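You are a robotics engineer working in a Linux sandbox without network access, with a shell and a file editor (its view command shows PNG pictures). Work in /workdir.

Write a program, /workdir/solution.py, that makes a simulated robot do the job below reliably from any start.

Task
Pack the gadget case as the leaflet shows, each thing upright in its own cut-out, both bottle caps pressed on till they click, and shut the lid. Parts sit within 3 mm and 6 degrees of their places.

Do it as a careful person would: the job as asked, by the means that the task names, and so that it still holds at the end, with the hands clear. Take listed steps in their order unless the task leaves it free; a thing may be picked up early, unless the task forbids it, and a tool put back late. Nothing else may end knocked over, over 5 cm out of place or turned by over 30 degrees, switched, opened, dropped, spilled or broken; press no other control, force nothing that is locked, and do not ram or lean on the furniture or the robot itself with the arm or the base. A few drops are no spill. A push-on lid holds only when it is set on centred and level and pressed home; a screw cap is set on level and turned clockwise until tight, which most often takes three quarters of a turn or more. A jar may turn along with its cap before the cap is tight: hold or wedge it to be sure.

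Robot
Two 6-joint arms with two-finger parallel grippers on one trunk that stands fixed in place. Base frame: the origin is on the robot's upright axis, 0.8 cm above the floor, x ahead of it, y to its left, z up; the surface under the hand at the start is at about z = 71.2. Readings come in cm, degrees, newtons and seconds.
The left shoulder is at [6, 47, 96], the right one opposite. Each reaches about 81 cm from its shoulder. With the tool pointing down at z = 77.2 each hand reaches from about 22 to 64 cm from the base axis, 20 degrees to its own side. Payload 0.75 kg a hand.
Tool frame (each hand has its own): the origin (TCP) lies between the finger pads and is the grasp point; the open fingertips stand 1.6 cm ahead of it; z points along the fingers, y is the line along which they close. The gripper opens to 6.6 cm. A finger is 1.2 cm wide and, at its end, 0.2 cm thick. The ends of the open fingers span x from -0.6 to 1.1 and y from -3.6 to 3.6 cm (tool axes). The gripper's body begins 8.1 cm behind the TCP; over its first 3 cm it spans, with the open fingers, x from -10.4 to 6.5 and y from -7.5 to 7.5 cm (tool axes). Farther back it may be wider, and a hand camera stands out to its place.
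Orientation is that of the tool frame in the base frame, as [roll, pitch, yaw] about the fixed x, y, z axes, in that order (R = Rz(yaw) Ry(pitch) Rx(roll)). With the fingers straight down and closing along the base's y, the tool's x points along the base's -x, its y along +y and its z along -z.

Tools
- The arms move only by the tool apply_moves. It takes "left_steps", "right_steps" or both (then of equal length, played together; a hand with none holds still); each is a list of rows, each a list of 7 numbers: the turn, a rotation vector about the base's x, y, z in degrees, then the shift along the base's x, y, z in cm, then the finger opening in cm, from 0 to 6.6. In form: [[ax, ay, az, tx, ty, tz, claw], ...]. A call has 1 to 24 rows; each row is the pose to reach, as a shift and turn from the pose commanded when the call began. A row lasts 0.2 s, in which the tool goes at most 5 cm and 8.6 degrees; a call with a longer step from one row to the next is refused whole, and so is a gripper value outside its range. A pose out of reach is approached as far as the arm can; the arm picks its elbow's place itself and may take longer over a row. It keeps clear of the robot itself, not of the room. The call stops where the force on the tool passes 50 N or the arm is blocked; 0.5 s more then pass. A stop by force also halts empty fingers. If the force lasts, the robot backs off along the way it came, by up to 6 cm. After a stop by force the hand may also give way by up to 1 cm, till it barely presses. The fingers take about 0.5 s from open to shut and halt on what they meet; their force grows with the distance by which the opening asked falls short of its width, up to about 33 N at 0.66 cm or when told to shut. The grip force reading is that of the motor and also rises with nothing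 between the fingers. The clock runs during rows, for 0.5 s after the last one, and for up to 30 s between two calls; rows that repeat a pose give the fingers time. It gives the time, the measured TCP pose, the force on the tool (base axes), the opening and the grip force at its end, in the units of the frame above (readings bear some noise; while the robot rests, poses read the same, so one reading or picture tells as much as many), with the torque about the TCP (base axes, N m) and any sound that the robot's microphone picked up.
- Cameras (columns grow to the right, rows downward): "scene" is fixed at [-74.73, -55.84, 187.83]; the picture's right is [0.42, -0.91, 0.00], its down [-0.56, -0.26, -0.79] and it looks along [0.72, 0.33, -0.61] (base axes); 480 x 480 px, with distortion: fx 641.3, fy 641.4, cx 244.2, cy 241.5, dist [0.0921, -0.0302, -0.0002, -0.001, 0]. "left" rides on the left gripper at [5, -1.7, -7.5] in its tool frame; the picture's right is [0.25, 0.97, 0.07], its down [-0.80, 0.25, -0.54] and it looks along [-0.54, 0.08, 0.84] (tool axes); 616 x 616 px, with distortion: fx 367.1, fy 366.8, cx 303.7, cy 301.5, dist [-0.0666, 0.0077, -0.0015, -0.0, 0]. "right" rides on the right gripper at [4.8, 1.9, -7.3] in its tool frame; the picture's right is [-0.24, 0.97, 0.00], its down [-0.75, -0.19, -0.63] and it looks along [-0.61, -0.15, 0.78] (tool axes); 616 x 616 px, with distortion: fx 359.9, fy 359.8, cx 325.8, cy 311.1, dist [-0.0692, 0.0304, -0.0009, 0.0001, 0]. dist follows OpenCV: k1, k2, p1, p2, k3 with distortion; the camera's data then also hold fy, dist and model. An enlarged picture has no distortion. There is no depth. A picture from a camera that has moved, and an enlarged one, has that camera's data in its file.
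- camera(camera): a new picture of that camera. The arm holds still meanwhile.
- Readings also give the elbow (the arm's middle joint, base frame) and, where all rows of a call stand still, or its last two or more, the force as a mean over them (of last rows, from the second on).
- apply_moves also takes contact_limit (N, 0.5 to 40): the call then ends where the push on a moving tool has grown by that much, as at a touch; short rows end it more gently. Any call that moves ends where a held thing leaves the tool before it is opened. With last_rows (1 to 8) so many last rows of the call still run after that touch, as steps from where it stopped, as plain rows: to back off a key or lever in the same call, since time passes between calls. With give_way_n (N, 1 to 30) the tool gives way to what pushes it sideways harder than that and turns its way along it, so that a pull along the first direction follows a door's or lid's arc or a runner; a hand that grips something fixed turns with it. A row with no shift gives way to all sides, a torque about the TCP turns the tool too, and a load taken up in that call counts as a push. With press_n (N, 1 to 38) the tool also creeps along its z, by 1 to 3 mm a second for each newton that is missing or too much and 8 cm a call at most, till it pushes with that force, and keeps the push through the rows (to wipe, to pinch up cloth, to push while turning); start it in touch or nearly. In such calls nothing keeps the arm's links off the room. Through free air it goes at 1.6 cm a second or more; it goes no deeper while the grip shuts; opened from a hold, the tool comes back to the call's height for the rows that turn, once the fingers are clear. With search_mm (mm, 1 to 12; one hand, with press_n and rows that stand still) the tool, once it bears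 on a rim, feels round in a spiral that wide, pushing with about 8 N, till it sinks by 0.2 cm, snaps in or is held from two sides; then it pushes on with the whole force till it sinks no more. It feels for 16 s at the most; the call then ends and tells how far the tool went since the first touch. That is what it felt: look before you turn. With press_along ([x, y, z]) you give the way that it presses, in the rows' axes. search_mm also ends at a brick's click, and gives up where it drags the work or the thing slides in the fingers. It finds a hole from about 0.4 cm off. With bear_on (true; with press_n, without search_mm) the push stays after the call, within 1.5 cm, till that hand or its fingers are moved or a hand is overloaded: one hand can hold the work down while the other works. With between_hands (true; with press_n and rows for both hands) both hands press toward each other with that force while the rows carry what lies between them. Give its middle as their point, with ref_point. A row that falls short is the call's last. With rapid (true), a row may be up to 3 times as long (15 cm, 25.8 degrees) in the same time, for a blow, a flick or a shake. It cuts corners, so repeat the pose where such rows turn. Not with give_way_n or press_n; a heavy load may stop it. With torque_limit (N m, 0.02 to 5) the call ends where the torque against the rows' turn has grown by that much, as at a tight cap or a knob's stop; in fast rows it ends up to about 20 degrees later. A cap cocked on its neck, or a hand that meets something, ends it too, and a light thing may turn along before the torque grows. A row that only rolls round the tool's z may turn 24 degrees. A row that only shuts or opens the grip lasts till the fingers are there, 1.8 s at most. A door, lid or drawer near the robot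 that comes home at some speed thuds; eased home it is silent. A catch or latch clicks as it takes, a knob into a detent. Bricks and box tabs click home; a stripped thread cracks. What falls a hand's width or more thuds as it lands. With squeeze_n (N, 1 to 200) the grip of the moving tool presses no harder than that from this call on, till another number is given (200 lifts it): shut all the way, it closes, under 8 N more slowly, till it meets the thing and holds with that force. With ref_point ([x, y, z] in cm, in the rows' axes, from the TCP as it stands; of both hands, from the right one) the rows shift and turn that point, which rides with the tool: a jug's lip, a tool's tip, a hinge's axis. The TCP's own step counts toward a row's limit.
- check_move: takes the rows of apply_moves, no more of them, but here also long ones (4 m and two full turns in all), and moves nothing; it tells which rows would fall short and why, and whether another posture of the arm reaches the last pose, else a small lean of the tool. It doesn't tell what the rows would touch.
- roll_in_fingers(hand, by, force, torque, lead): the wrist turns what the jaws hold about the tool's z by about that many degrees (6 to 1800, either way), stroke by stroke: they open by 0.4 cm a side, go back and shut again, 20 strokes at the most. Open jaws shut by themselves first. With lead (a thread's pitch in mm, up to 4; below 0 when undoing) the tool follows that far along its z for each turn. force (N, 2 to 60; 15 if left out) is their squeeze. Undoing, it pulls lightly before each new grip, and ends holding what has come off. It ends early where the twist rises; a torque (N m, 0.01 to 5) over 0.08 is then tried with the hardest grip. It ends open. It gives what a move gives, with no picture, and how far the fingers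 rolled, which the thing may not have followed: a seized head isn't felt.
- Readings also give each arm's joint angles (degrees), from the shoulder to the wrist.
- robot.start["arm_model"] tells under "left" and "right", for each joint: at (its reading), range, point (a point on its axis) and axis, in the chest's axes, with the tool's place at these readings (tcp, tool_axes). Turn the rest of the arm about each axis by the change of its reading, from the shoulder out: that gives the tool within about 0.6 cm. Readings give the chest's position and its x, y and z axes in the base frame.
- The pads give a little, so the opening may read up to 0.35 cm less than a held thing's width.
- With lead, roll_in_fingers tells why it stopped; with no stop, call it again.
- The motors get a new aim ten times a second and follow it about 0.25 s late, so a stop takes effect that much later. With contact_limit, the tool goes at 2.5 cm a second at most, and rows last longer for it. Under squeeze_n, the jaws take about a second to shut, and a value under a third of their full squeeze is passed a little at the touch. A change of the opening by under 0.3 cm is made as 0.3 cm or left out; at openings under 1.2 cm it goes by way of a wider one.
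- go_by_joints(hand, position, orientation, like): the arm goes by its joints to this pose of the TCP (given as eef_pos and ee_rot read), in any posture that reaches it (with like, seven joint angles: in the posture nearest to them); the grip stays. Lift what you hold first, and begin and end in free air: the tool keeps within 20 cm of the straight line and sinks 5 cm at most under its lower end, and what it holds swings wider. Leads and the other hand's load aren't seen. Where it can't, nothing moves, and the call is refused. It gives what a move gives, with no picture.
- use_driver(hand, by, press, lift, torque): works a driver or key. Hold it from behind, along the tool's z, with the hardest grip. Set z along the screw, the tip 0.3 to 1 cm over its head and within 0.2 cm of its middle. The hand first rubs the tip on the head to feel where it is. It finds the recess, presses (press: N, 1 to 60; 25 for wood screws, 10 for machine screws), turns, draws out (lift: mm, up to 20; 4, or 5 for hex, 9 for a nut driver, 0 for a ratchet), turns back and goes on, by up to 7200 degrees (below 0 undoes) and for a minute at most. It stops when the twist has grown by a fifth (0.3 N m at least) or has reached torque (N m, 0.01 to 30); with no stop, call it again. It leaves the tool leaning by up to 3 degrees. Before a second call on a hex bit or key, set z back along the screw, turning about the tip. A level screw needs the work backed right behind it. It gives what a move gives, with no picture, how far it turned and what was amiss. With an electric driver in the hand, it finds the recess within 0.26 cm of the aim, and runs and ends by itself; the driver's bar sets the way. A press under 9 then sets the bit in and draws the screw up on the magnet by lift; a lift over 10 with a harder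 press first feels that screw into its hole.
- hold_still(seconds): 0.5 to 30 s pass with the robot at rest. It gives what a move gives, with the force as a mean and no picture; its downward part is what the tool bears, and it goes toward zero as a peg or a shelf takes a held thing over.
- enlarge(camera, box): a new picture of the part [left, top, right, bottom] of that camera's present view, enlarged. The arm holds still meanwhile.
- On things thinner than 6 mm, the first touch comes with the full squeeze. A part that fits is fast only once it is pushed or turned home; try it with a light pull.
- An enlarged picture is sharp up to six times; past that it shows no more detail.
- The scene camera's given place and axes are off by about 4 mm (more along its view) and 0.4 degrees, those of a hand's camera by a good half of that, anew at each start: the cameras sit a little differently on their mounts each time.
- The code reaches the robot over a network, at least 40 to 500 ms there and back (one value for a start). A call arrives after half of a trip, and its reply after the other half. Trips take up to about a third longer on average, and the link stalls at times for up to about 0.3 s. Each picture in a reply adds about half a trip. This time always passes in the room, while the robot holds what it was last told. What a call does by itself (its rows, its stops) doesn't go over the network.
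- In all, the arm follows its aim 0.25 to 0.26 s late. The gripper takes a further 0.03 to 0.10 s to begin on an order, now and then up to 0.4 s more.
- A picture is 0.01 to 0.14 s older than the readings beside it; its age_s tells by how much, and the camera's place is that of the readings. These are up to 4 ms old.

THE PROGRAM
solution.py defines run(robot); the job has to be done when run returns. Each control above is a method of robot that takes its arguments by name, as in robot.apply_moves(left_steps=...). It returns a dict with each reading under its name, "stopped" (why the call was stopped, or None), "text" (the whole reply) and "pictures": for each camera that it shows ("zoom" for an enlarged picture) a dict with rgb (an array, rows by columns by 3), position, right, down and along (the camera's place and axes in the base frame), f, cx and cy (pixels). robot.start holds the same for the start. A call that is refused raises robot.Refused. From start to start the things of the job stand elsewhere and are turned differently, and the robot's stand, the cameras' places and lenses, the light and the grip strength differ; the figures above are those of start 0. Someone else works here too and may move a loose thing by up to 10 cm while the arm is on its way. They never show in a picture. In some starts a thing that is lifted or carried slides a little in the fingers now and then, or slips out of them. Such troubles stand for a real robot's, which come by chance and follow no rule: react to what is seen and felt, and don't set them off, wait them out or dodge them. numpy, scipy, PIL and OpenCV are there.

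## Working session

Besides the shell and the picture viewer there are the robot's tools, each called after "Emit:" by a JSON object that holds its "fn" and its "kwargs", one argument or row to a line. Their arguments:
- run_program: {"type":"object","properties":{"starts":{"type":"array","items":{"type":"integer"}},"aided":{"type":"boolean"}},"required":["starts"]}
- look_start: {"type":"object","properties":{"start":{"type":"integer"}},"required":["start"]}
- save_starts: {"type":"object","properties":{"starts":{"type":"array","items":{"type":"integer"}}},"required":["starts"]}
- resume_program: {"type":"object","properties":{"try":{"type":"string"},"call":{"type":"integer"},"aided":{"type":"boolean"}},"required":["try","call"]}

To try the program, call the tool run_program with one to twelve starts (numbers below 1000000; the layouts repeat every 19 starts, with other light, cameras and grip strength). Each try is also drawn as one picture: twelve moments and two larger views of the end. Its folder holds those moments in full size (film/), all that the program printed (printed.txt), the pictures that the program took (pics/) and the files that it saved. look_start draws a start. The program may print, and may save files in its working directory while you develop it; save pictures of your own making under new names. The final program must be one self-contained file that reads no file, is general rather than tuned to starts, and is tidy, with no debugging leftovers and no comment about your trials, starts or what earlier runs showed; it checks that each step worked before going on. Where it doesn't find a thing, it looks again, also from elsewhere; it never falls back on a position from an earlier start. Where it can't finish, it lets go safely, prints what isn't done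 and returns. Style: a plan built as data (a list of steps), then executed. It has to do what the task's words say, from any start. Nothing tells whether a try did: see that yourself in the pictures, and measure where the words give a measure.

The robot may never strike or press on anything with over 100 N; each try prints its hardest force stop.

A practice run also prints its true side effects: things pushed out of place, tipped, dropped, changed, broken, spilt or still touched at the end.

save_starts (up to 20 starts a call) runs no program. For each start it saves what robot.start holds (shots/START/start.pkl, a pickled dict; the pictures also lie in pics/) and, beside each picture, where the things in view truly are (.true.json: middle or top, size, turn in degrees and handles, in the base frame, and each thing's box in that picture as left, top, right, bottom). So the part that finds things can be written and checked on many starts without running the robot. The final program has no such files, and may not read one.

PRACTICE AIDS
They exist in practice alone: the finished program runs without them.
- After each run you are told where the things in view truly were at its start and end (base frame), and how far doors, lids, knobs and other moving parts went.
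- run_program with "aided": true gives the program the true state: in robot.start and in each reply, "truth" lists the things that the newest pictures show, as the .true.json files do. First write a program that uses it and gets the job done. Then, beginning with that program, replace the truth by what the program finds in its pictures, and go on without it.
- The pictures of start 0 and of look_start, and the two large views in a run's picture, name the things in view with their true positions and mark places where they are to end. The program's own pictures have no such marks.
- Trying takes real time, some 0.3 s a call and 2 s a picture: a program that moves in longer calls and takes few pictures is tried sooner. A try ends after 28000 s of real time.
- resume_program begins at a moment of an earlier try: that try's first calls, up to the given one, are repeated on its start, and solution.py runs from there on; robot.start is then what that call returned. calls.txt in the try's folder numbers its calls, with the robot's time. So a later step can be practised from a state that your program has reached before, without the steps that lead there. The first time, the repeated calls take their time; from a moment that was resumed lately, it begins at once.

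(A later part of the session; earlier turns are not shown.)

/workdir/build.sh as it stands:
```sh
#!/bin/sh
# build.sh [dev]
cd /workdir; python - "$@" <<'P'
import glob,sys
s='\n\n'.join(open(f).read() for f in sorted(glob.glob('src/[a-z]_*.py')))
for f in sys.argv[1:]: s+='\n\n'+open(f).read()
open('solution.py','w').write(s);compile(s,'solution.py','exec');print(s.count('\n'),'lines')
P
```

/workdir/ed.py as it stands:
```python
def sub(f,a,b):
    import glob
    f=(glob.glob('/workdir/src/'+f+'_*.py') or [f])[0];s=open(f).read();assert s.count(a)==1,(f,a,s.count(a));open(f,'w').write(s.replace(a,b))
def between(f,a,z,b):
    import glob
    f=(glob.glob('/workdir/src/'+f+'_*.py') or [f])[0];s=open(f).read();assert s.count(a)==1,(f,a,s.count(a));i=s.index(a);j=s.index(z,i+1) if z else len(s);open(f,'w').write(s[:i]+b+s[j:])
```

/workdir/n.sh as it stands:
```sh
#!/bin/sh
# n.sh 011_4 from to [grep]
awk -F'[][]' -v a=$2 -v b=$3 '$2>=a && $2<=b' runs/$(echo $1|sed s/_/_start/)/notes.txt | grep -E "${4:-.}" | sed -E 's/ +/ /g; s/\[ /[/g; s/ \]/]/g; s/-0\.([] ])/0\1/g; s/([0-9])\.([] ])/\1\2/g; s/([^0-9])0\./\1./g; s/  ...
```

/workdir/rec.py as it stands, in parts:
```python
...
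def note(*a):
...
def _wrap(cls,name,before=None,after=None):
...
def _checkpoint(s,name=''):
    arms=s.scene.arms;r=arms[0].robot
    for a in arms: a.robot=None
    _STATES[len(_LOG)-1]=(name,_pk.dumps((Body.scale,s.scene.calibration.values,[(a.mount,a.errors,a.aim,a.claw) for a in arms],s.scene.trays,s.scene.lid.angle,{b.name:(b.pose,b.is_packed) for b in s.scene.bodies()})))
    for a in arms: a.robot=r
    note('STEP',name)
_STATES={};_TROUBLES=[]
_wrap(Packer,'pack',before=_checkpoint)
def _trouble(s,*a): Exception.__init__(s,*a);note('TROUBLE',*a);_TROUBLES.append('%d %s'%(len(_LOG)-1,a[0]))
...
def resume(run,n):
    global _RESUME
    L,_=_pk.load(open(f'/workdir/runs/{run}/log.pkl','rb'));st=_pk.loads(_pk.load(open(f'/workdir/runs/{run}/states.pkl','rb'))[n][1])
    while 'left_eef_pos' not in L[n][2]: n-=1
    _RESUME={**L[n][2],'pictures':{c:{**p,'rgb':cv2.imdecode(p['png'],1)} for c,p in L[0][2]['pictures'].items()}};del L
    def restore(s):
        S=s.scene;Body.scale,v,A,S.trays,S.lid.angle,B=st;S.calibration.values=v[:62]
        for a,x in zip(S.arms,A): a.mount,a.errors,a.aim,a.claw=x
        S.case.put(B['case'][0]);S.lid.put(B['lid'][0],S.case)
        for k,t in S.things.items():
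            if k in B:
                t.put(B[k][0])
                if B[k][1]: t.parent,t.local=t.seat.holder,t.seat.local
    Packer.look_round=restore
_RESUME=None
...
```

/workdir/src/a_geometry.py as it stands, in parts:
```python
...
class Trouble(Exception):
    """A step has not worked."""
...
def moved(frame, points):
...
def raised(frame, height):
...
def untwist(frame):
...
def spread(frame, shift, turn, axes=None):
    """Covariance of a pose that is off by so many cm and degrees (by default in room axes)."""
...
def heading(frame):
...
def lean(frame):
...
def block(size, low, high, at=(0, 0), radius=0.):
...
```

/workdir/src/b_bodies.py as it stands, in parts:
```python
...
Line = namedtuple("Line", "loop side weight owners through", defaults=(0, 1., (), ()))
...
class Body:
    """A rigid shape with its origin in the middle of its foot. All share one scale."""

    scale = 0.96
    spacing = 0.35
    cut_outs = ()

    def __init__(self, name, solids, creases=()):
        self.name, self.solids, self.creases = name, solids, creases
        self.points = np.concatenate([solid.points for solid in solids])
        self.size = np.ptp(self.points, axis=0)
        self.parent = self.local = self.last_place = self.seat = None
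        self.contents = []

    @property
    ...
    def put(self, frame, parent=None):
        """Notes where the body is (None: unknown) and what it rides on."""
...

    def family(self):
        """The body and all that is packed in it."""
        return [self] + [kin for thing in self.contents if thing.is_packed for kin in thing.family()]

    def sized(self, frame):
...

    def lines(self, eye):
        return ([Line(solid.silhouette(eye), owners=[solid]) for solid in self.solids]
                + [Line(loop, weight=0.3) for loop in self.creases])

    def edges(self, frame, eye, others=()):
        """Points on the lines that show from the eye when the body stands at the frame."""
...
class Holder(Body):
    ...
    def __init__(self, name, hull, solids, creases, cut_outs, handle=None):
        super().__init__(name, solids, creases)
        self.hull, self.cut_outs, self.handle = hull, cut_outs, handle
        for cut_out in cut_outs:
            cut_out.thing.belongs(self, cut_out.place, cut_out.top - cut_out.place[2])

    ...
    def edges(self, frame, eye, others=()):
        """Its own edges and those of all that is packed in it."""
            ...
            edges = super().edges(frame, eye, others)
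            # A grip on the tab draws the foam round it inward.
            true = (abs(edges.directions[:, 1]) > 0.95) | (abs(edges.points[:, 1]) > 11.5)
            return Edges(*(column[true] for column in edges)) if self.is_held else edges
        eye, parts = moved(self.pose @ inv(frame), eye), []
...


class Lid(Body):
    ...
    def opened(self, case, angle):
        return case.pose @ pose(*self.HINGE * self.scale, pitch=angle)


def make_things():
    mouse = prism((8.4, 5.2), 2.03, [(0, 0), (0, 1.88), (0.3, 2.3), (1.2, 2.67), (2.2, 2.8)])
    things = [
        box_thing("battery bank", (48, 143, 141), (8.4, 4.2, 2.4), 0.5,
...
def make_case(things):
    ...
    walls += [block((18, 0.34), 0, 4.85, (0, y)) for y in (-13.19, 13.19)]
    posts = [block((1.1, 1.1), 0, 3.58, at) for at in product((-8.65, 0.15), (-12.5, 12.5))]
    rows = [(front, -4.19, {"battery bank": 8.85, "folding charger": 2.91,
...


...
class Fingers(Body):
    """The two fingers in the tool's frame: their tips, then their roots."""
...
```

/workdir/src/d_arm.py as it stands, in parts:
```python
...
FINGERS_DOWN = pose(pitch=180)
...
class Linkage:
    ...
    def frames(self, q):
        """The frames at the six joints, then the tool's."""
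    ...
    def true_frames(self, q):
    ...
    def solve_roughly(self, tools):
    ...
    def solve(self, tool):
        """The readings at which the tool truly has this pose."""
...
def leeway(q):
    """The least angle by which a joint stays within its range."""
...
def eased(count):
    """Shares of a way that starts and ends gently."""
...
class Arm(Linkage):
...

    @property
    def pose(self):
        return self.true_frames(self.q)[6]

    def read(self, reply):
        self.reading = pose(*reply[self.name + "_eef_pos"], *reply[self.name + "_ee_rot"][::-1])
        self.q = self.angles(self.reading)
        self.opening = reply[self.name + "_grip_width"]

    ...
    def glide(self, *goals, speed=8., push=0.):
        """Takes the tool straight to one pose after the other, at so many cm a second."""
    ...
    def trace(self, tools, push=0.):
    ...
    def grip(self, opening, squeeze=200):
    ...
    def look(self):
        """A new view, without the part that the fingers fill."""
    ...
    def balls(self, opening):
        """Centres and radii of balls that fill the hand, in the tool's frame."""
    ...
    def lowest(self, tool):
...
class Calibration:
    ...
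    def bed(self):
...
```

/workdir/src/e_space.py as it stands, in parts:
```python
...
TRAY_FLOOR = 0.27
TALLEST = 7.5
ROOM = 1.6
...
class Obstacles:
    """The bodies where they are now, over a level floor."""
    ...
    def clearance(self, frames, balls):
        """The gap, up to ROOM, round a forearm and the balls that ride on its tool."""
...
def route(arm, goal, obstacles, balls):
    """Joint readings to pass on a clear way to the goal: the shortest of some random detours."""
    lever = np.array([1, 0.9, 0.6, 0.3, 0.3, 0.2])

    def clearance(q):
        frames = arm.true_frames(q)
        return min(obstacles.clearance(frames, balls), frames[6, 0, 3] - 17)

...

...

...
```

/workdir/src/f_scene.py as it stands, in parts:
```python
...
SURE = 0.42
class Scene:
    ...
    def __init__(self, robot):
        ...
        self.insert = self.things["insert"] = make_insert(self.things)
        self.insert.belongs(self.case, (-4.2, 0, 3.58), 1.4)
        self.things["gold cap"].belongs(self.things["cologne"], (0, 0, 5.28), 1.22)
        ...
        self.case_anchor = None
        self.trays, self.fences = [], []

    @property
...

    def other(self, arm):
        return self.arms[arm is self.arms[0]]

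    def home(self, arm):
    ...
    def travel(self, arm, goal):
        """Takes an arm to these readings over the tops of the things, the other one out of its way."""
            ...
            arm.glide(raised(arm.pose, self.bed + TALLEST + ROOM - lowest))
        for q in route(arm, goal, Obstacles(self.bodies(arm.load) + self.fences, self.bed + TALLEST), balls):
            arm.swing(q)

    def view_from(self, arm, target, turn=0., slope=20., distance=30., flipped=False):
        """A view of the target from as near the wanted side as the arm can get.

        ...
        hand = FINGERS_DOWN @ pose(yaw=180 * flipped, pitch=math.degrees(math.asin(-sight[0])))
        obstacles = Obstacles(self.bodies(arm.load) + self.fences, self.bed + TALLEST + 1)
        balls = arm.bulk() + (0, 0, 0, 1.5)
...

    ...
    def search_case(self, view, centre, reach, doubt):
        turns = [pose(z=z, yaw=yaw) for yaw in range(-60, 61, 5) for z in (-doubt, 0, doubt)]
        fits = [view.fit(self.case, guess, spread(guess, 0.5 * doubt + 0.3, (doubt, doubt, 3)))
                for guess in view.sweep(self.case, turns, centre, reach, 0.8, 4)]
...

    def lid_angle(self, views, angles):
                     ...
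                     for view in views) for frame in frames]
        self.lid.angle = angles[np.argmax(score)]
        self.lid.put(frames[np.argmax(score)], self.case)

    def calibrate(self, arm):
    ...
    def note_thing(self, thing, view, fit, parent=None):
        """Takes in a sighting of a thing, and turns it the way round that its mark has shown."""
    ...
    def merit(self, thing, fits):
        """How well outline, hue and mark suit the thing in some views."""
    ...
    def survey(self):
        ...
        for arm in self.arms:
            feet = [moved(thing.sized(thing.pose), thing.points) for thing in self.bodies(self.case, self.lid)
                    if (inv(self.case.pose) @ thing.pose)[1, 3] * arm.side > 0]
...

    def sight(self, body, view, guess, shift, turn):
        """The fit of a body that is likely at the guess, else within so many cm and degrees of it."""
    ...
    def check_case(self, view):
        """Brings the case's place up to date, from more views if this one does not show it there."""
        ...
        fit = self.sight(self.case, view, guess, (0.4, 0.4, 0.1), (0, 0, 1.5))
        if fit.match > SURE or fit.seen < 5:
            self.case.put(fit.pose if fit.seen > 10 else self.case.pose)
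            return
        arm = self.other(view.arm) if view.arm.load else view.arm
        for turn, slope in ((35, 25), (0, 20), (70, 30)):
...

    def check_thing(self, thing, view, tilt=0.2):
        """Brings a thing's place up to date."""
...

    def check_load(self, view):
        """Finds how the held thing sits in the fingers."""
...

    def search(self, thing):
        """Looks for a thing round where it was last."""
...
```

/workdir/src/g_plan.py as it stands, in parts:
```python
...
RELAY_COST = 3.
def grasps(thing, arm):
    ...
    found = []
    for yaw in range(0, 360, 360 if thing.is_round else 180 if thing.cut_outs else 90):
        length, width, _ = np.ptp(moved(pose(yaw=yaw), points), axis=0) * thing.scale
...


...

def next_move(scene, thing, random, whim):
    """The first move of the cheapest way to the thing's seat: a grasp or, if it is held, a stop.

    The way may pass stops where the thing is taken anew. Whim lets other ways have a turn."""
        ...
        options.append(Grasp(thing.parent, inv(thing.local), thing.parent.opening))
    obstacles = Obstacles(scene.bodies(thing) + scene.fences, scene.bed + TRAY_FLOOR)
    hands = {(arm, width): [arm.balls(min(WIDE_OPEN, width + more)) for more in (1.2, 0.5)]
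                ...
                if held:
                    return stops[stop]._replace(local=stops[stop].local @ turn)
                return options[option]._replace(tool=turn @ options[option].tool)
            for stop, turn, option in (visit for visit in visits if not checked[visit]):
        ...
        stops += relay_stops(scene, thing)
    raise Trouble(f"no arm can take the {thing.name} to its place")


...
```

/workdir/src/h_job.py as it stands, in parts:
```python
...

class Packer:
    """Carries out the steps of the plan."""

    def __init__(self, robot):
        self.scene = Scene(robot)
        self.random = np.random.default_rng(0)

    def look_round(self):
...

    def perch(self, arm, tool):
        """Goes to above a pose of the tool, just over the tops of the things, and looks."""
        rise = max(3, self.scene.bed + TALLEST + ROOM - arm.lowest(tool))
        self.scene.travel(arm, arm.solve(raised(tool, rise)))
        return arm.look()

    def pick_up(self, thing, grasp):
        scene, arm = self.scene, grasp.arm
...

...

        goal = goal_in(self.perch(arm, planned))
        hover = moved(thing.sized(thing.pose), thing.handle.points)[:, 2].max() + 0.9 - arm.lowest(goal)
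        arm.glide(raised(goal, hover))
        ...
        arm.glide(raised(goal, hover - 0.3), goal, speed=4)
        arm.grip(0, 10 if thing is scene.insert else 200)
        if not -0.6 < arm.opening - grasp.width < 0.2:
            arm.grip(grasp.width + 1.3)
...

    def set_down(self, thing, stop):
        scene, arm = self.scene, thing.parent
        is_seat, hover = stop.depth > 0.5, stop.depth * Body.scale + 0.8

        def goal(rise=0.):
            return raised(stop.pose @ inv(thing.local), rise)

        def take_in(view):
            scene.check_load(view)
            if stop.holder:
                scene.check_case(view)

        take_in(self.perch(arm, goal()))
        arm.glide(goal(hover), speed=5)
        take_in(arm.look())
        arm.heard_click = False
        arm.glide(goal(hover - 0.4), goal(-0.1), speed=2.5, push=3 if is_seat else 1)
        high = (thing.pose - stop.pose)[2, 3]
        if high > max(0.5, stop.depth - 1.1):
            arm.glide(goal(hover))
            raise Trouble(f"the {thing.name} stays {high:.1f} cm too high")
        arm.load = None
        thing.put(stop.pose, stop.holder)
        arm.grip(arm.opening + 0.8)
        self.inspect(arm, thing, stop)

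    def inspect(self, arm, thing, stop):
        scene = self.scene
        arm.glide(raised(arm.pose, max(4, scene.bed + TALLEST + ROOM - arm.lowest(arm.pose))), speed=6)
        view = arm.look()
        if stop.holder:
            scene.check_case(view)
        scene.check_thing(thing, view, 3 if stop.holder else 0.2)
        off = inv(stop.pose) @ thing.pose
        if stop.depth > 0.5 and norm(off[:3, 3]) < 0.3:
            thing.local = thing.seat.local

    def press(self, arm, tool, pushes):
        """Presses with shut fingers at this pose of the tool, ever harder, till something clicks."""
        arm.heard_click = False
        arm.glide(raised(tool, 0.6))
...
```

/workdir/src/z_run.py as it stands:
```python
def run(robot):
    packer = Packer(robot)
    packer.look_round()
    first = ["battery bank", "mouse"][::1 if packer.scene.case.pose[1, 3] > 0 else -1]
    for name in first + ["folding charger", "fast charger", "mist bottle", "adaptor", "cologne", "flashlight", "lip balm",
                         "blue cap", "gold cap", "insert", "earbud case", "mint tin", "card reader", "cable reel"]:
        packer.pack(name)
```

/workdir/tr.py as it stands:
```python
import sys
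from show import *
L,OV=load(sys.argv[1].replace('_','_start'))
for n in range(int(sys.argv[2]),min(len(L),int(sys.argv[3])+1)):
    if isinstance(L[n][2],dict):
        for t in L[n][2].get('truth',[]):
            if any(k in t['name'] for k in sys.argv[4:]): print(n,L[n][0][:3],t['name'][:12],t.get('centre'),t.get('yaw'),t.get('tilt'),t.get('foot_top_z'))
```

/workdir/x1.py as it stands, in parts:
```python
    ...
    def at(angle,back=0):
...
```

View /workdir/shots/4/pics/000_scene.png

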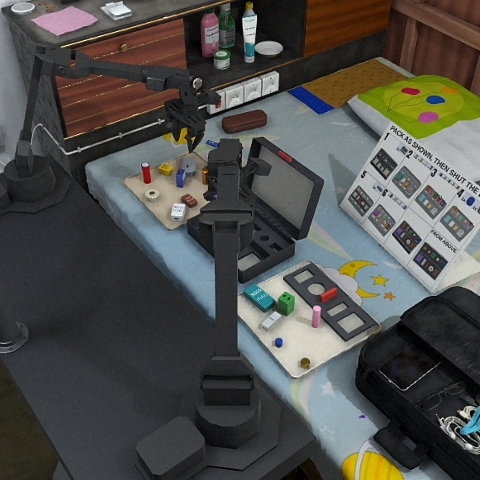

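```bash
cd /workdir && python - <<'E'
from ed import *
sub('b','0, 3.58, at)','0, 3.72, at)')
sub('f','(-4.2, 0, 3.58), 1.4)','(-4.2, 0, 3.72), 1.3)')
sub('e','''    lever = np.array([1, 0.9, 0.6, 0.3, 0.3, 0.2])
''','''    lever = np.array([1, 0.9, 0.6, 0.3, 0.3, 0.2])
    nearest = min(36, arm.pose[0, 3] - 2, arm.true_frames(goal)[6, 0, 3] - 2) if arm.load else 17
''')
sub('e','frames[6, 0, 3] - 17)','frames[6, 0, 3] - nearest)')
sub('e','''the shortest of some random detours."""''','''the shortest of some random detours.

    A load is kept over the bed."""''')
sub('f','''        self.trays, self.fences = [], []
''','''        self.trays = []
''')
sub('f','''    def other(self''','''    def obstacles(self, height, *left_out):
        """The bodies over a floor of this height, between fences that stand for the room's things."""
        bodies, back = self.bodies(*left_out), inv(self.case.pose) if self.trays else None
        if self.trays:
            y = moved(back, np.vstack(self.trays + [body.pose[:3, 3] for body in self.bodies()]))[:, 1]
            fences = Body("fences", [block((40, 10), 0, 18, (8, at)) for at in (y.min() - 11, y.max() + 11)])
            fences.put(self.case.pose)
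            bodies.append(fences)
        return Obstacles(bodies, self.bed + height)

    def other(self''')
sub('f','Obstacles(self.bodies(arm.load) + self.fences, self.bed + TALLEST)','self.obstacles(TALLEST, arm.load)')
sub('f','Obstacles(self.bodies(arm.load) + self.fences, self.bed + TALLEST + 1)','self.obstacles(TALLEST + 1, arm.load)')
sub('f','''        bodies, back = self.bodies(*left_out), inv(self.case.pose) if self.trays else None
        if self.trays:
            y = moved(back, np.vstack(self.trays + [body.pose[:3, 3] for body in self.bodies()]))[:, 1]
''','''        bodies = self.bodies(*left_out)
        if self.trays:
            places = np.vstack(self.trays + [body.pose[:3, 3] for body in self.bodies()])
            y = moved(inv(self.case.pose), places)[:, 1]
''')
sub('g','Obstacles(scene.bodies(thing) + scene.fences, scene.bed + TRAY_FLOOR)','scene.obstacles(TRAY_FLOOR, thing)')
sub('g','''def next_move(scene, thing, random, whim):
    """The first move of the cheapest way to the thing's seat: a grasp or, if it is held, a stop.
''','''def best_way(scene, thing, random, whim):
    """The cost of the way to the thing's seat, and its first move: a grasp or, if it is held, a stop.
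''')
sub('g','return stops[stop]._replace','return total, stops[stop]._replace')
sub('g','return options[option]._replace','return total, options[option]._replace')
sub('g','''    raise Trouble(f"no arm can take the {thing.name} to its place")
''','''    return np.inf, None
''')
open('src/g_plan.py','a').write('''

def best_touch(scene, points):
    """An arm and a turn of its tool, as upright as can be, that take the fingertips to the points."""
    turns = np.array([pose(yaw=yaw, pitch=tilt) @ pose(yaw=spin) @ FINGERS_DOWN @ pose(*-Fingers.TIP)
                      for yaw, tilt, spin in product(range(0, 360, 20), range(0, 56, 4), range(0, 360, 45))])
    places = np.array([pose(*point) for point in (*points, points[0] + (0, 0, 4))])
    spare = np.array([leeway(arm.solve_roughly(places @ turns[:, None])).min(1) for arm in scene.arms]) - 3
    costs = 8 * (1 + turns[:, 2, 2]) + np.exp(-spare / 3)
    obstacles = scene.obstacles(TRAY_FLOOR)
    for side, k in sorted(np.argwhere(spare > 0), key=lambda index: costs[tuple(index)]):
        arm = scene.arms[side]
        if obstacles.clearance(arm.frames(arm.angles(raised(places[0], 1.5) @ turns[k])), arm.balls(0)) > 0.4:
            return arm, turns[k]
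    raise Trouble("no arm reaches there to press")
''')
between('f','''        arm = self.other(view.arm) if view.arm.load''','''    def check_thing''','''        self.find_case(self.other(view.arm) if view.arm.load else view.arm)
        raise Trouble("the case had to be found again")

    def find_case(self, arm):
        """Looks at the whole case, which may have been moved, and gives the view that shows it."""
        centre = np.r_[self.case.pose[:2, 3], self.bed]
        for turn, slope in ((35, 25), (0, 20), (70, 30)):
            view = self.view_from(arm, centre + (0, 0, 3), turn, slope, 38)
            fit = self.search_case(view, centre, 14, 0.3)
            if fit:
                self.case.put(fit.pose)
                return view
        raise Trouble("the case is not to be seen")

''')
sub('f','spread(guess, 0.5 * doubt + 0.3, (doubt, doubt, 3)))','spread(guess, 0.5 * doubt + 0.3, (doubt, doubt, 3)), self.bodies(self.case))')
between('h','''    def set_down(self''',None,'''    def set_down(self, thing, stop):
        scene, arm = self.scene, thing.parent
        is_seat, hover = stop.depth > 0.5, stop.depth * Body.scale + 0.8

        def goal(x=0., y=0., z=0.):
            return pose(*scene.case.pose[:3, :3] @ (x, y, z)) @ stop.pose @ inv(thing.local)

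        def take_in(view):
            scene.check_load(view)
            if stop.holder:
                scene.check_case(view)

        def stir(x, y, z, push):
            turn = np.linspace(0, 4 * math.pi, 23)
            circles = np.sqrt(np.sin(turn / 4)) * np.exp(1j * turn)
            arm.trace([goal(x * at.real, y * at.imag, z) for at in circles], push)

        is_wide = is_seat and thing is scene.insert
        take_in(self.perch(arm, goal(), 4.5 * is_wide))
        arm.glide(goal(z=hover), speed=5)
        take_in(arm.look())
        arm.heard_click = False
        if is_wide:
            # Squeezed, it is short enough to sink between its posts: it is let go just over them.
            arm.glide(goal(0, 0.2, hover - 0.4), goal(0, 0.2, 0.5), speed=2.5)
            stir(0.3, 0.45, 0.45, 0)
        else:
            arm.glide(goal(z=hover - 0.4), goal(z=-0.1), speed=2.5, push=3 if is_seat else 1)
            if is_seat and (thing.pose - stop.pose)[2, 3] > 0.35:
                stir(0.25, 0.25, -0.1, 4)
        high = (thing.pose - stop.pose)[2, 3]
        if high > max(0.5 + 0.4 * is_wide, stop.depth - 1.1):
            arm.glide(goal(z=hover))
            raise Trouble(f"the {thing.name} stays {high:.1f} cm too high")
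        arm.load = None
        thing.put(stop.pose, stop.holder)
        arm.grip(arm.opening + 0.8)
        self.inspect(arm, thing)

    def inspect(self, arm, thing):
        """Draws the hand back from a thing, and sees where it is and whether that is its seat."""
        scene = self.scene
        arm.glide(raised(arm.pose, max(4, scene.bed + TALLEST + ROOM - arm.lowest(arm.pose))), speed=6)
        thing.has_clicked |= arm.heard_click
        view = arm.look()
        if thing.parent:
            scene.check_case(view)
        scene.check_thing(thing, view)

    def press(self, body, point, pushes):
        """Presses shut fingers on a point of a body, ever harder, till something clicks."""
        scene = self.scene
        arm, turn = best_touch(scene, [body.at(point)])
        arm.claw, arm.heard_click = 0., False
        scene.check_case(self.perch(arm, pose(*body.at(point)) @ turn))
        tool = pose(*body.at(point)) @ turn
        arm.glide(raised(tool, 0.8))
        for push in pushes:
            arm.glide(raised(tool, min(0, (arm.pose - tool)[2, 3]) - 0.1), speed=2, push=push)
            if arm.heard_click:
                break
        return arm

    def advance(self, thing):
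        """Takes a thing one move nearer to its seat."""
        if thing.local is None:
            self.scene.search(thing)
        elif thing.is_stuck and self.random.random() < 0.7:
            self.inspect(self.press(thing, thing.size * (0, 0, 1), (3, 8, 14)), thing)
        else:
            move = best_way(self.scene, thing, self.random, self.whim)[1]
            if move is None:
                raise Trouble(f"no arm can take the {thing.name} to its place")
            (self.set_down if thing.is_held else self.pick_up)(thing, move)

    def persist(self, act, is_done):
        """Acts till the work is done, in a new way after each trouble."""
        self.whim, reason = 0., "it does not stay so"
        for _ in range(14):
            if not is_done():
                try:
                    act()
                except Trouble as trouble:
                    self.whim, reason = self.whim + 0.4, trouble
                    if self.whim > 1.8:
                        break
        if not is_done():
            raise Trouble(reason)

    def pack(self, *names):
        """Packs things in this order, but those last that can only be passed from hand to hand."""
        things = [self.scene.things[name] for name in names]
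        for _ in range(2 * len(things)):
            rest = [thing for thing in things if not thing.is_packed]
            if not rest:
                return
            thing = next((thing for thing in rest if thing.local is not None
                          and best_way(self.scene, thing, self.random, 0)[0] < RELAY_COST + 1), rest[0])
            self.persist(lambda: self.advance(thing), lambda: thing.is_packed)
        raise Trouble("things do not stay in their places")

    def press_home(self, name):
        cap = self.scene.things[name]

        def act():
            self.pack(name)
            self.inspect(self.press(cap, cap.size * (0, 0, 1), PUSHES), cap)

        self.persist(act, lambda: cap.is_packed and cap.has_clicked)

    def pull_lid(self):
        """Pinches a side wall of the open lid and draws it forward."""
        scene, lid = self.scene, self.scene.lid

        def tool(arm, angle, back=0.):
            point = moved(lid.sized(lid.opened(scene.case, angle)), np.array([-13.5, 13.2 * arm.side, 1]))
            return pose(*point, heading(scene.case.pose), -82) @ FINGERS_DOWN @ pose(*-Fingers.PAD - (0, 0, back))

        angles = lid.angle + (LID_DRAWN - lid.angle) * eased(20)
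        arm = max(scene.arms, key=lambda arm: 20 * self.whim * self.random.random()
                  + min(leeway(arm.solve(tool(arm, angle))) for angle in angles))
        arm.claw = 2.5
        scene.travel(arm, arm.solve(tool(arm, lid.angle, 5)))
        fit = scene.sight(lid, arm.look(), lid.pose, 0.3, 1)
        if fit.match < SURE or abs(untwist(inv(lid.pose) @ fit.pose)[1]) > 0.7:
            raise Trouble("the lid is not where it was")
        arm.glide(tool(arm, lid.angle), speed=4)
        arm.grip(0, 7)
        arm.trace([tool(arm, angle) for angle in angles])
        arm.grip(2)
        arm.glide(tool(arm, LID_DRAWN, 8), speed=5)
        lid.turn_to(scene.case, LID_DRAWN)

    def lower_lid(self):
        """Eases the half shut lid down with the fingertips on its top."""
        scene, lid = self.scene, self.scene.lid
        spot = np.array([-16.5, math.copysign(7, scene.case.pose[1, 3]), 3.8])
        points = [moved(lid.sized(lid.opened(scene.case, angle)), spot)
                  for angle in np.linspace(lid.angle + 3, 2, 22)]
        arm, turn = best_touch(scene, points)
        arm.claw = 0.
        scene.travel(arm, arm.solve(raised(pose(*points[0]), 3) @ turn))
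        arm.glide(pose(*points[0]) @ turn)
        arm.heard_click = False
        arm.trace([pose(*point) @ turn for point in points])
        arm.glide(raised(arm.pose, 4))
        lid.has_clicked |= arm.heard_click

    def shut_lid(self):
        scene, lid = self.scene, self.scene.lid

        def act():
            arm = scene.arms[int(scene.case.pose[1, 3] < 0)]
            scene.check_lid(arm)
            if lid.angle > LID_DRAWN + 15:
                self.pull_lid()
            elif lid.angle > 6:
                self.lower_lid()
            elif not lid.has_clicked:
                arm = self.press(lid, np.array([-17, 2 * arm.side, 3.8]), PUSHES)
                arm.glide(raised(arm.pose, 4))
                lid.has_clicked = arm.heard_click
                scene.check_lid(arm)

        self.persist(act, lambda: lid.has_clicked and lid.angle <= 6)

    def stand_clear(self):
        for arm in self.scene.arms:
            self.scene.travel(arm, self.scene.home(arm))
''')
sub('h','''class Packer:''','''PUSHES = (3, 9, 15, 21, 27, 33, 39, 45, 51)
LID_DRAWN = 52


class Packer:''')
sub('h','''        self.random = np.random.default_rng(0)
''','''        self.random, self.whim = np.random.default_rng(0), 0.
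''')
sub('h','arm.grip(0, 10 if','arm.grip(0, 6 if')
sub('b','''        self.contents = []
''','''        self.contents, self.has_clicked = [], False
''')
sub('b','''    @property
    def is_held(self):''','''    @property
    def is_stuck(self):
        """Whether it stands part of the way down into its seat."""
        x, y, z = (inv(self.seat.pose) @ self.pose)[:3, 3]
        return not self.is_held and math.hypot(x, y) < 0.3 and 0 < z < self.seat.depth - 0.4

    @property
    def is_held(self):''')
sub('b','''    def lines(self, eye):
        return ([Line(solid''','''    def at(self, points):
        """Where points of the unscaled shape are in the room."""
        return moved(self.sized(self.pose), points)

    def lines(self, eye):
        return ([Line(solid''')
sub('b','''        return case.pose @ pose(*self.HINGE * self.scale, pitch=angle)
''','''        return case.pose @ pose(*self.HINGE * self.scale, pitch=angle)

    def turn_to(self, case, angle):
        self.angle = angle
        self.put(self.opened(case, angle), case)
''')
sub('f','''        self.lid.angle = angles[np.argmax(score)]
        self.lid.put(frames[np.argmax(score)], self.case)
''','''        self.lid.turn_to(self.case, angles[np.argmax(score)])
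''')
sub('f','moved(thing.sized(thing.pose), thing.points)','thing.at(thing.points)')
sub('h','moved(thing.sized(thing.pose), thing.handle.points)','thing.at(thing.handle.points)')
between('f','''    def check_thing''','''    def check_load''','''    def check_lid(self, arm):
        view = self.view_from(arm, self.case.at(np.array([0, 0, 6])), -20, 35, 38)
        self.lid_angle([view], np.arange(0, 135.))
        self.check_case(view)
        self.lid_angle([view], np.arange(0, 135.))

    def check_thing(self, thing, view):
        """Brings a thing's place up to date, and notes whether that is its seat."""
        tilt = 3 if thing.parent else 0.2
        fit = self.sight(thing, view, thing.pose, (0.5, 0.5, 0.15 + 0.05 * tilt), (tilt, tilt, 4))
        if self.merit(thing, [(view, fit)]) < SURE:
            thing.put(None)
            raise Trouble(f"the {thing.name} is not where it was")
        self.note_thing(thing, view, fit, thing.parent)
        thing.note_seat()

''')
sub('b','''    def family(self):''','''    def note_seat(self):
        """Counts the body as packed if it stands level in its seat, the right way round."""
        if self.seat.holder.local is not None:
            off = inv(self.seat.pose) @ self.pose
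            askew = min(abs((heading(off) - yaw + 180) % 360 - 180) for yaw in self.same)
            if norm(off[:3, 3]) < 0.3 and askew < 10 and lean(off) < 50 / self.size.max():
                self.parent, self.local = self.seat.holder, self.seat.local

    def family(self):''')
open('src/z_run.py','w').write('''# ---------------------------------------------------------------- the plan

PLAN = [
    (Packer.look_round,),
    (Packer.pack, "battery bank", "mouse", "folding charger", "fast charger"),
    (Packer.pack, "mist bottle", "adaptor", "cologne", "flashlight", "lip balm"),
    (Packer.pack, "blue cap"),
    (Packer.press_home, "blue cap"),
    (Packer.pack, "gold cap"),
    (Packer.press_home, "gold cap"),
    (Packer.pack, "insert"),
    (Packer.pack, "earbud case", "mint tin", "card reader", "cable reel"),
    (Packer.shut_lid,),
    (Packer.stand_clear,),
]


def run(robot):
    packer = Packer(robot)
    for done, (action, *names) in enumerate(PLAN):
        try:
            action(packer, *names)
        except (Trouble, robot.Refused) as trouble:
            print(f"Stopped because {trouble}. Not done:")
            for action, *names in PLAN[done:]:
                print(" ", action.__name__.replace("_", " "), ", ".join(names))
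            return
''')
sub('rec.py',"_wrap(Packer,'pack',before=_checkpoint)","_wrap(Packer,'persist',before=lambda s,*a:_checkpoint(s,_sys._getframe(2).f_code.co_name))\n_PRINT=print\ndef print(*a):\n    if a[0]!=' ': _PRINT(*a)\n_wrap(Lid,'turn_to',after=lambda r,s,c,a:note('LID',a))\n_wrap(Packer,'press',before=lambda s,b,*a:note('PRESS',b.name))")
sub('rec.py',"{b.name:(b.pose,b.is_packed) for","{b.name:(b.pose,b.is_packed,b.has_clicked) for")
sub('rec.py',"                t.put(B[k][0])\n","                t.put(B[k][0]);t.has_clicked=B[k][2] if len(B[k])>2 else k=='gold cap'\n")
E
echo "resume('011_start13',428)" > x1.py; ./build.sh rec.py x1.py
```

```text
1836 lines
```

Emit:
{"fn": "resume_program", "kwargs": {
  "try": "011_start13",
  "call": 428,
  "aided": true
}}

```text
start 13: the program ran to its end; ended at 944 s after 24 calls; force stops 0; side effects: none; picture: runs/017_start13/film.png
truly, at the start (base frame, cm): gadget case middle [47.1, 0.0, 73.8], turned -94.0 degrees; foam insert middle [50.3, -32.3, 73.7], turned 83.0 degrees; mini battery bank middle [34.7, -21.1, 72.9], turned 89.0 degrees; folding charger middle [39.2, 21.6, 73.0], turned 84.0 degrees; fast charger middle [46.0, 38.4, 73.0], turned 105.0 degrees; travel mouse middle [57.8, 36.8, 73.1], turned -141.0 degrees; cologne bottle middle [55.3, 31.4, 75.0], turned -50.0 degrees; lip balm middle [39.9, -33.2, 75.0], turned 169.0 degrees; travel adaptor middle [40.0, 39.9, 74.3], turned -108.0 degrees; mini flashlight middle [41.6, -27.5, 75.1], turned -50.0 degrees; body mist bottle middle [46.9, 32.4, 74.8], turned 11.0 degrees; earbud case middle [57.0, 19.2, 72.9], turned 39.0 degrees; card reader middle [33.0, -29.2, 72.7], turned 49.0 degrees; cable reel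 middle [38.7, 28.6, 72.9], turned 178.0 degrees; mint tin middle [46.2, 23.5, 72.7], turned 104.0 degrees; cologne cap middle [32.4, -38.2, 72.6], turned -1.0 degrees
truly, at the end (base frame, cm): gadget case middle [46.3, -0.6, 73.8], turned -94.0 degrees; foam insert middle [50.3, -32.3, 73.7], turned 83.0 degrees; mini battery bank middle [42.7, 8.5, 73.1], turned -94.0 degrees; folding charger middle [42.3, 2.5, 73.2], turned -93.0 degrees; fast charger middle [42.0, -2.7, 73.2], turned -92.0 degrees; travel mouse middle [41.7, -8.6, 73.3], turned -94.0 degrees; cologne bottle middle [52.1, 8.9, 75.1], turned -157.0 degrees; lip balm middle [51.9, 4.1, 75.2], turned 81.0 degrees; travel adaptor middle [51.6, -0.6, 74.5], turned 86.0 degrees; mini flashlight middle [51.1, -5.6, 75.3], turned -140.0 degrees; body mist bottle middle [50.8, -10.7, 75.0], turned 86.0 degrees; earbud case middle [57.0, 19.2, 72.9], turned 39.0 degrees; card reader middle [33.0, -29.2, 72.7], turned 49.0 degrees; cable reel middle [38.7, 28.6, 72.9], turned 178.0 degrees; mint tin middle [46.2, 23.5, 72.7], turned 104.0 degrees; cologne cap middle [52.1, 8.9, 78.2], turned -81.0 degrees
Stopped because the left camera does not show its fingers. Not done:
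24 the left camera does not show its fingers
calls 25 pics 6 real 26 cpu 1
```

```bash
cd /workdir && python - <<'E'
from ed import *
sub('rec.py',"    Packer.look_round=restore","    PLAN[0]=(restore,)")
E
./build.sh rec.py x1.py
```

```text
1836 lines
```

Emit:
{"fn": "resume_program", "kwargs": {
  "try": "011_start13",
  "call": 428,
  "aided": true
}}

```text
start 13: the program ran to its end; ended at 955 s after 23 calls; force stops 0; side effects: pack insert is still touched; picture: runs/018_start13/film.png
truly, at the start (base frame, cm): gadget case middle [47.1, 0.0, 73.8], turned -94.0 degrees; foam insert middle [50.3, -32.3, 73.7], turned 83.0 degrees; mini battery bank middle [34.7, -21.1, 72.9], turned 89.0 degrees; folding charger middle [39.2, 21.6, 73.0], turned 84.0 degrees; fast charger middle [46.0, 38.4, 73.0], turned 105.0 degrees; travel mouse middle [57.8, 36.8, 73.1], turned -141.0 degrees; cologne bottle middle [55.3, 31.4, 75.0], turned -50.0 degrees; lip balm middle [39.9, -33.2, 75.0], turned 169.0 degrees; travel adaptor middle [40.0, 39.9, 74.3], turned -108.0 degrees; mini flashlight middle [41.6, -27.5, 75.1], turned -50.0 degrees; body mist bottle middle [46.9, 32.4, 74.8], turned 11.0 degrees; earbud case middle [57.0, 19.2, 72.9], turned 39.0 degrees; card reader middle [33.0, -29.2, 72.7], turned 49.0 degrees; cable reel middle [38.7, 28.6, 72.9], turned 178.0 degrees; mint tin middle [46.2, 23.5, 72.7], turned 104.0 degrees; cologne cap middle [32.4, -38.2, 72.6], turned -1.0 degrees
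truly, at the end (base frame, cm): gadget case middle [46.4, -0.6, 73.8], turned -94.0 degrees; foam insert middle [50.4, -32.2, 73.7], turned 83.0 degrees; mini battery bank middle [42.7, 8.5, 73.1], turned -94.0 degrees; folding charger middle [42.3, 2.5, 73.2], turned -93.0 degrees; fast charger middle [42.0, -2.7, 73.2], turned -92.0 degrees; travel mouse middle [41.7, -8.6, 73.3], turned -94.0 degrees; cologne bottle middle [52.1, 8.9, 75.1], turned -157.0 degrees; lip balm middle [51.9, 4.1, 75.2], turned 81.0 degrees; travel adaptor middle [51.6, -0.6, 74.5], turned 86.0 degrees; mini flashlight middle [51.1, -5.6, 75.3], turned -140.0 degrees; body mist bottle middle [50.9, -10.7, 75.0], turned 85.0 degrees; earbud case middle [57.0, 19.2, 72.9], turned 39.0 degrees; card reader middle [33.0, -29.2, 72.7], turned 49.0 degrees; cable reel middle [38.7, 28.6, 72.9], turned 178.0 degrees; mint tin middle [46.2, 23.5, 72.7], turned 104.0 degrees; cologne cap middle [52.1, 8.9, 78.2], turned -81.0 degrees
, line 1570, in set_down
    take_in(self.perch(arm, goal(), 4.5 * is_wide))
            ~~~~~~~~~~^^^^^^^^^^^^^^^^^^^^^^^^^^^^
TypeError: Packer.perch() takes 3 positional arguments but 4 were given


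calls 24 pics 4 real 39 cpu 2
```

```bash
cd /workdir && python - <<'E'
from ed import *
between('h','    def perch(','    def pick_up','''    def perch(self, arm, tool, beyond=0.):
        """Goes to above a pose of the tool (or beyond it), just over the things' tops, and looks."""
        rise = max(3, self.scene.bed + TALLEST + ROOM - arm.lowest(tool))
        goals = [arm.solve(pose(x, 0, rise) @ tool) for x in np.linspace(beyond, 0, 4)]
        self.scene.travel(arm, next((q for q in goals if leeway(q) > 2), goals[-1]))
        return arm.look()

''')
E
./build.sh rec.py x1.py; python -m pyflakes solution.py 2>&1 | head -3
```

```text
1837 lines
python3.13: No module named pyflakes
```

Emit:
{"fn": "resume_program", "kwargs": {
  "try": "011_start13",
  "call": 428,
  "aided": true
}}

```text
start 13: the program ran to its end; ended at 1171 s after 135 calls; force stops 0; side effects: none; picture: runs/019_start13/film.png
truly, at the start (base frame, cm): gadget case middle [47.1, 0.0, 73.8], turned -94.0 degrees; foam insert middle [50.3, -32.3, 73.7], turned 83.0 degrees; mini battery bank middle [34.7, -21.1, 72.9], turned 89.0 degrees; folding charger middle [39.2, 21.6, 73.0], turned 84.0 degrees; fast charger middle [46.0, 38.4, 73.0], turned 105.0 degrees; travel mouse middle [57.8, 36.8, 73.1], turned -141.0 degrees; cologne bottle middle [55.3, 31.4, 75.0], turned -50.0 degrees; lip balm middle [39.9, -33.2, 75.0], turned 169.0 degrees; travel adaptor middle [40.0, 39.9, 74.3], turned -108.0 degrees; mini flashlight middle [41.6, -27.5, 75.1], turned -50.0 degrees; body mist bottle middle [46.9, 32.4, 74.8], turned 11.0 degrees; earbud case middle [57.0, 19.2, 72.9], turned 39.0 degrees; card reader middle [33.0, -29.2, 72.7], turned 49.0 degrees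; cable reel middle [38.7, 28.6, 72.9], turned 178.0 degrees; mint tin middle [46.2, 23.5, 72.7], turned 104.0 degrees; cologne cap middle [32.4, -38.2, 72.6], turned -1.0 degrees
truly, at the end (base frame, cm): gadget case middle [45.4, -2.6, 73.8], turned -90.0 degrees; foam insert middle [41.3, -3.2, 76.7], turned -90.0 degrees; mini battery bank middle [41.3, 6.2, 73.1], turned -90.0 degrees; folding charger middle [41.3, 0.3, 73.2], turned -91.0 degrees; fast charger middle [41.3, -4.9, 73.2], turned -90.0 degrees; cologne bottle middle [50.7, 7.3, 75.1], turned -155.0 degrees; lip balm middle [50.7, 2.5, 75.2], turned 84.0 degrees; travel adaptor middle [50.7, -2.3, 74.5], turned 90.0 degrees; mini flashlight middle [50.5, -7.2, 75.3], turned -137.0 degrees; body mist bottle middle [50.6, -12.3, 75.0], turned 89.0 degrees; earbud case middle [57.0, 19.2, 72.9], turned 39.0 degrees; card reader middle [33.0, -29.4, 72.7], turned 49.0 degrees; cable reel middle [38.7, 28.6, 72.9], turned 178.0 degrees; mint tin middle [46.2, 23.5, 72.7], turned 104.0 degrees; cologne cap middle [50.7, 7.3, 78.2], turned -79.0 degrees; mist cap middle [50.6, -12.3, 77.8], turned 45.0 degrees
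Stopped because it does not stay so. Not done:
135 it does not stay so
calls 136 pics 37 real 306 cpu 15
```

```bash
cd /workdir && ./n.sh 019_13 0 32 | cut -c1-90; python tr.py 019_13 23 80 insert | grep app | sed 's/app foam insert//'| paste - - ; ./n.sh 019_13 32 135 'grip .0'|paste -s
```

```text
[0] STEP press_home
[0] PRESS blue cap
[1] sw l [.06 -.07 .13] [0 -.3 0] F [8 -4 1] w 2.85
[2] sw l [.1 .04 .17] [.1 -.3 .2] F [3 -2 3] w 2.85
[3] sw r [.01 .04 -.04] [.1 .2 -.2] F [-5 -2 -3] w .0
[4] sw r [.04 -.08 -.02] [0 0 -.2] F [-8 -6 -1] w .0
[5] sw r [-.07 0 -.06] [.1 -.1 -.3] F [-5 -5 1] w .0
[6] case m.59 s47 [-.02 -.15 -.07] [-.1 0 0]
[6] case m.60 s47 [-.02 -.15 -.08] [.1 0 0]
[7] tr r [-.1 .03 .07] [0 0 -.1] F [1 1 3] w .0
[8] tr r [-.16 -.01 .29] [.1 0 -.1] F [-5 -4 6] w .0 push 3
[9] tr r [0 .12 .29] [.2 -.2 0] F [-2 -1 8] w .0 push 9
[10] tr r [-.02 .11 .28] [.2 -.1 0] F [-4 -2 9] w .0 push 15
[11] tr r [-.06 .14 .2] [.2 -.1 .1] F [-5 -2 15] w .0 push 21
[12] tr r [-.07 .12 .18] [.1 -.1 .3] F [-3 -2 19] w .0 push 27
[13] REPLY None ['heard: snap']
[13] tr r [-.1 .1 .12] [.1 0 0] F [-7 -5 23] w .0 push 33
[14] tr r [-.05 -.03 .03] [.1 0 -.1] F [4 4 -4] w .0
[15] case m.68 s54 [.03 .03 -.06] [0 0 0]
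[15] case m.68 s54 [.03 .03 -.07] [0 0 0]
[15] blue cap m.66 s7 [.01 -.01 0] [0 0 0]
[15] blue cap m.62 s7 [-.23 .06 -.58] [.8 1 1.4]
[15] STEP press_home
[15] STEP pack
[15] PICK insert right [50.56 -32.08 72.11] w 1.0 tool z [-.08 .01 -1] x [-.99 .12 .08]
[16] sw r [-.12 -.04 -.06] [-.1 0 .1] F [4 3 -2] w 2.32
[17] sw r [-.02 .03 .09] [.2 -.2 .2] F [6 4 -2] w 2.32
[18] sw r [.04 .05 -.01] [.1 -.3 .2] F [8 2 -4] w 2.32
[19] insert m.81 s117 [0 -.14 -.07] [.1 0 0]
[19] insert m.81 s117 [0 -.14 -.08] [0 0 0]
[20] tr r [-.03 .02 .09] [-.1 0 .1] F [1 0 3] w 2.32
[21] insert m.80 s81 [0 -.01 .01] [0 0 0]
[21] insert m.80 s81 [0 -.01 .02] [0 .1 0]
[22] tr r [-.11 -.06 -.03] [0 .2 .1] F [-1 1 2] w 2.32
[23] grip .0 -> .87 5.8
[23] PUT insert case [-4.2 0 3.72] 0 depth 1.3
[24] tr r [-.11 -.1 -.14] [-.1 .2 .1] F [-1 0 -4] w .87
[25] sw r [-.07 -.06 -.24] [.1 .2 -.4] F [0 0 -5] w .87
[26] sw r [-.03 -.03 -.23] [-.1 .4 -.4] F [0 0 -4] w .87
[27] sw r [-.03 -.08 -.15] [.1 -.1 -.3] F [-10 -12 -1] w .87
[28] insert m.89 s18 [0 -.02 -.13] [.1 -.1 -.1]
[28] case m.65 s14 [.08 -.06 .01] [-.1 -.1 .6]
[28] case m.69 s13 [.14 -.06 -.05] [0 0 .9]
[29] tr r [-.07 -.1 -.26] [-.4 .2 -.2] F [11 14 -3] w .87
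[30] insert m.90 s18 [-.01 -.02 -.16] [0 .1 -.1]
[30] case m.87 s4 [-.35 -.01 -.05] [0 .4 -.2]
[30] case m.73 s5 [-.33 -.06 -.01] [0 0 -.2]
[31] tr r [-.08 -.11 -.04] [-.3 .1 0] F [0 1 2] w .87
[32] tr r [-.14 -.01 -.03] [0 .1 -.1] F [-1 -4 0] w .87
23  [50.3, -32.3, 73.7] 83.0 0 [71.7, 75.7]	24  [50.3, -32.4, 82.4] 83.0 0 [80.4, 84.4]
25  [51.3, -23.1, 93.0] 140.0 9 [89.9, 96.1]	26  [47.8, -14.9, 104.7] -162.0 15 [99.7, 109.7]
27  [45.1, -0.4, 82.3] -94.0 0 [80.2, 84.3]	29  [42.2, -0.6, 79.0] -94.0 1 [76.8, 81.2]
31  [42.2, -0.3, 77.7] -94.0 0 [75.6, 79.7]	32  [42.1, -0.5, 77.6] -94.0 1 [75.5, 79.7]
33  [42.1, -0.9, 76.7] -94.0 2 [74.3, 79.1]	34  [42.1, -1.0, 76.7] -94.0 2 [74.3, 79.2]
36  [42.1, -1.0, 76.7] -94.0 2 [74.3, 79.2]	38  [42.1, -1.0, 76.7] -94.0 2 [74.3, 79.2]
40  [42.1, -1.0, 76.7] -94.0 2 [74.3, 79.2]	41  [42.0, -0.7, 76.7] -93.0 2 [74.2, 79.1]
42  [41.9, -0.8, 82.3] -93.0 1 [80.0, 84.6]	43  [44.9, -0.3, 82.3] -93.0 1 [80.1, 84.4]
45  [42.0, -1.0, 79.0] -93.0 1 [76.9, 81.1]	47  [42.1, -0.8, 77.6] -93.0 0 [75.5, 79.6]
48  [42.0, -0.9, 77.5] -93.0 1 [75.3, 79.6]	49  [41.9, -1.2, 76.7] -93.0 2 [74.4, 79.1]
50  [41.9, -1.4, 76.8] -93.0 2 [74.3, 79.2]	52  [41.9, -1.4, 76.8] -93.0 2 [74.3, 79.2]
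54  [41.9, -1.4, 76.8] -93.0 2 [74.3, 79.2]	56  [41.9, -1.4, 76.8] -93.0 2 [74.3, 79.2]
57  [41.8, -1.5, 76.7] -92.0 2 [74.3, 79.2]	58  [41.6, -1.7, 82.5] -93.0 1 [80.2, 84.8]
59  [44.8, -0.9, 82.3] -92.0 1 [80.2, 84.4]	61  [41.9, -1.6, 79.0] -92.0 0 [77.0, 81.1]
63  [41.9, -1.3, 77.6] -92.0 0 [75.6, 79.6]	64  [41.7, -1.5, 77.5] -92.0 0 [75.5, 79.6]
65  [41.7, -1.9, 76.7] -92.0 2 [74.2, 79.1]	66  [41.7, -2.1, 76.7] -92.0 2 [74.2, 79.2]
68  [41.7, -2.1, 76.7] -92.0 2 [74.2, 79.2]	69  [41.7, -2.1, 76.7] -92.0 2 [74.2, 79.2]
70  [41.7, -2.1, 76.7] -92.0 2 [74.2, 79.2]	72  [41.7, -2.1, 76.7] -92.0 2 [74.2, 79.2]
74  [41.7, -2.1, 76.7] -92.0 2 [74.2, 79.2]	75  [41.5, -1.9, 76.7] -91.0 2 [74.2, 79.1]
76  [41.5, -2.0, 82.5] -91.0 1 [80.2, 84.8]	77  [44.6, -1.5, 82.3] -92.0 1 [80.2, 84.4]
79  [41.8, -1.6, 78.8] -92.0 0 [76.8, 80.9]	
```

```bash
cd /workdir
python - <<'E'
from ed import *
between('h','    def perch(','    def pick_up','''    def perch(self, arm, tool):
        """Goes to above a pose of the tool, just over the tops of the things, and looks."""
        rise = max(3, self.scene.bed + TALLEST + ROOM - arm.lowest(tool))
        self.scene.travel(arm, arm.solve(raised(tool, rise)))
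        return arm.look()

''')
between('h','        def stir(x','        arm.load = None\n        thing.put(stop','''        def stir(x, y):
            turn = np.linspace(0, 4 * math.pi, 23)
            circles = np.sqrt(np.sin(turn / 4)) * np.exp(1j * turn)
            arm.trace([goal(x * at.real, y * at.imag, -0.1) for at in circles], arm.push)

        take_in(self.perch(arm, goal()))
        arm.glide(goal(z=hover), speed=5)
        take_in(arm.look())
        arm.heard_click = False
        arm.glide(goal(z=hover - 0.4), goal(z=-0.1), speed=2.5, push=3 if is_seat and not thing.is_soft else 1)
        if is_seat and (thing.is_soft or (thing.pose - stop.pose)[2, 3] > 0.35):
            stir(0.25, 0.5 if thing.is_soft else 0.25)
        high = (thing.pose - stop.pose)[2, 3]
        if high > max(0.5, stop.depth - 1.1):
            arm.glide(goal(z=hover))
            raise Trouble(f"the {thing.name} stays {high:.1f} cm too high")
''')
sub('h','arm.grip(arm.opening + 0.8)','arm.grip(arm.opening + (2 if thing.is_soft else 0.8))')
sub('h','arm.grip(0, 6 if thing is scene.insert else 200)','arm.grip(0, 7 if thing.is_soft else 200)')
sub('h','if not -0.6 < arm.opening','if not -0.6 - thing.is_soft < arm.opening')
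sub('b','''    cut_outs = ()
''','''    cut_outs, is_soft = (), False
''')
sub('b','''        self.hull, self.cut_outs, self.handle = hull, cut_outs, handle
''','''        self.hull, self.cut_outs, self.handle, self.is_soft = hull, cut_outs, handle, bool(handle)
''')
sub('b','''            # A grip on the tab draws the foam round it inward.
            true = (abs(edges.directions[:, 1]) > 0.95) | (abs(edges.points[:, 1]) > 11.5)
''','''            # A grip on the tab squashes the foam along x.
            true = abs(edges.directions[:, 0]) > 0.95
''')
sub('g','for yaw in range(0, 360, 360 if thing.is_round else 180 if thing.cut_outs else 90):','for yaw in (0,) if thing.is_round else (90, 270) if thing.is_soft else (0, 90, 180, 270):')
sub('f','fit.seen < 5:','fit.seen < 3:')
E
./build.sh rec.py x1.py
```

```text
1830 lines
```

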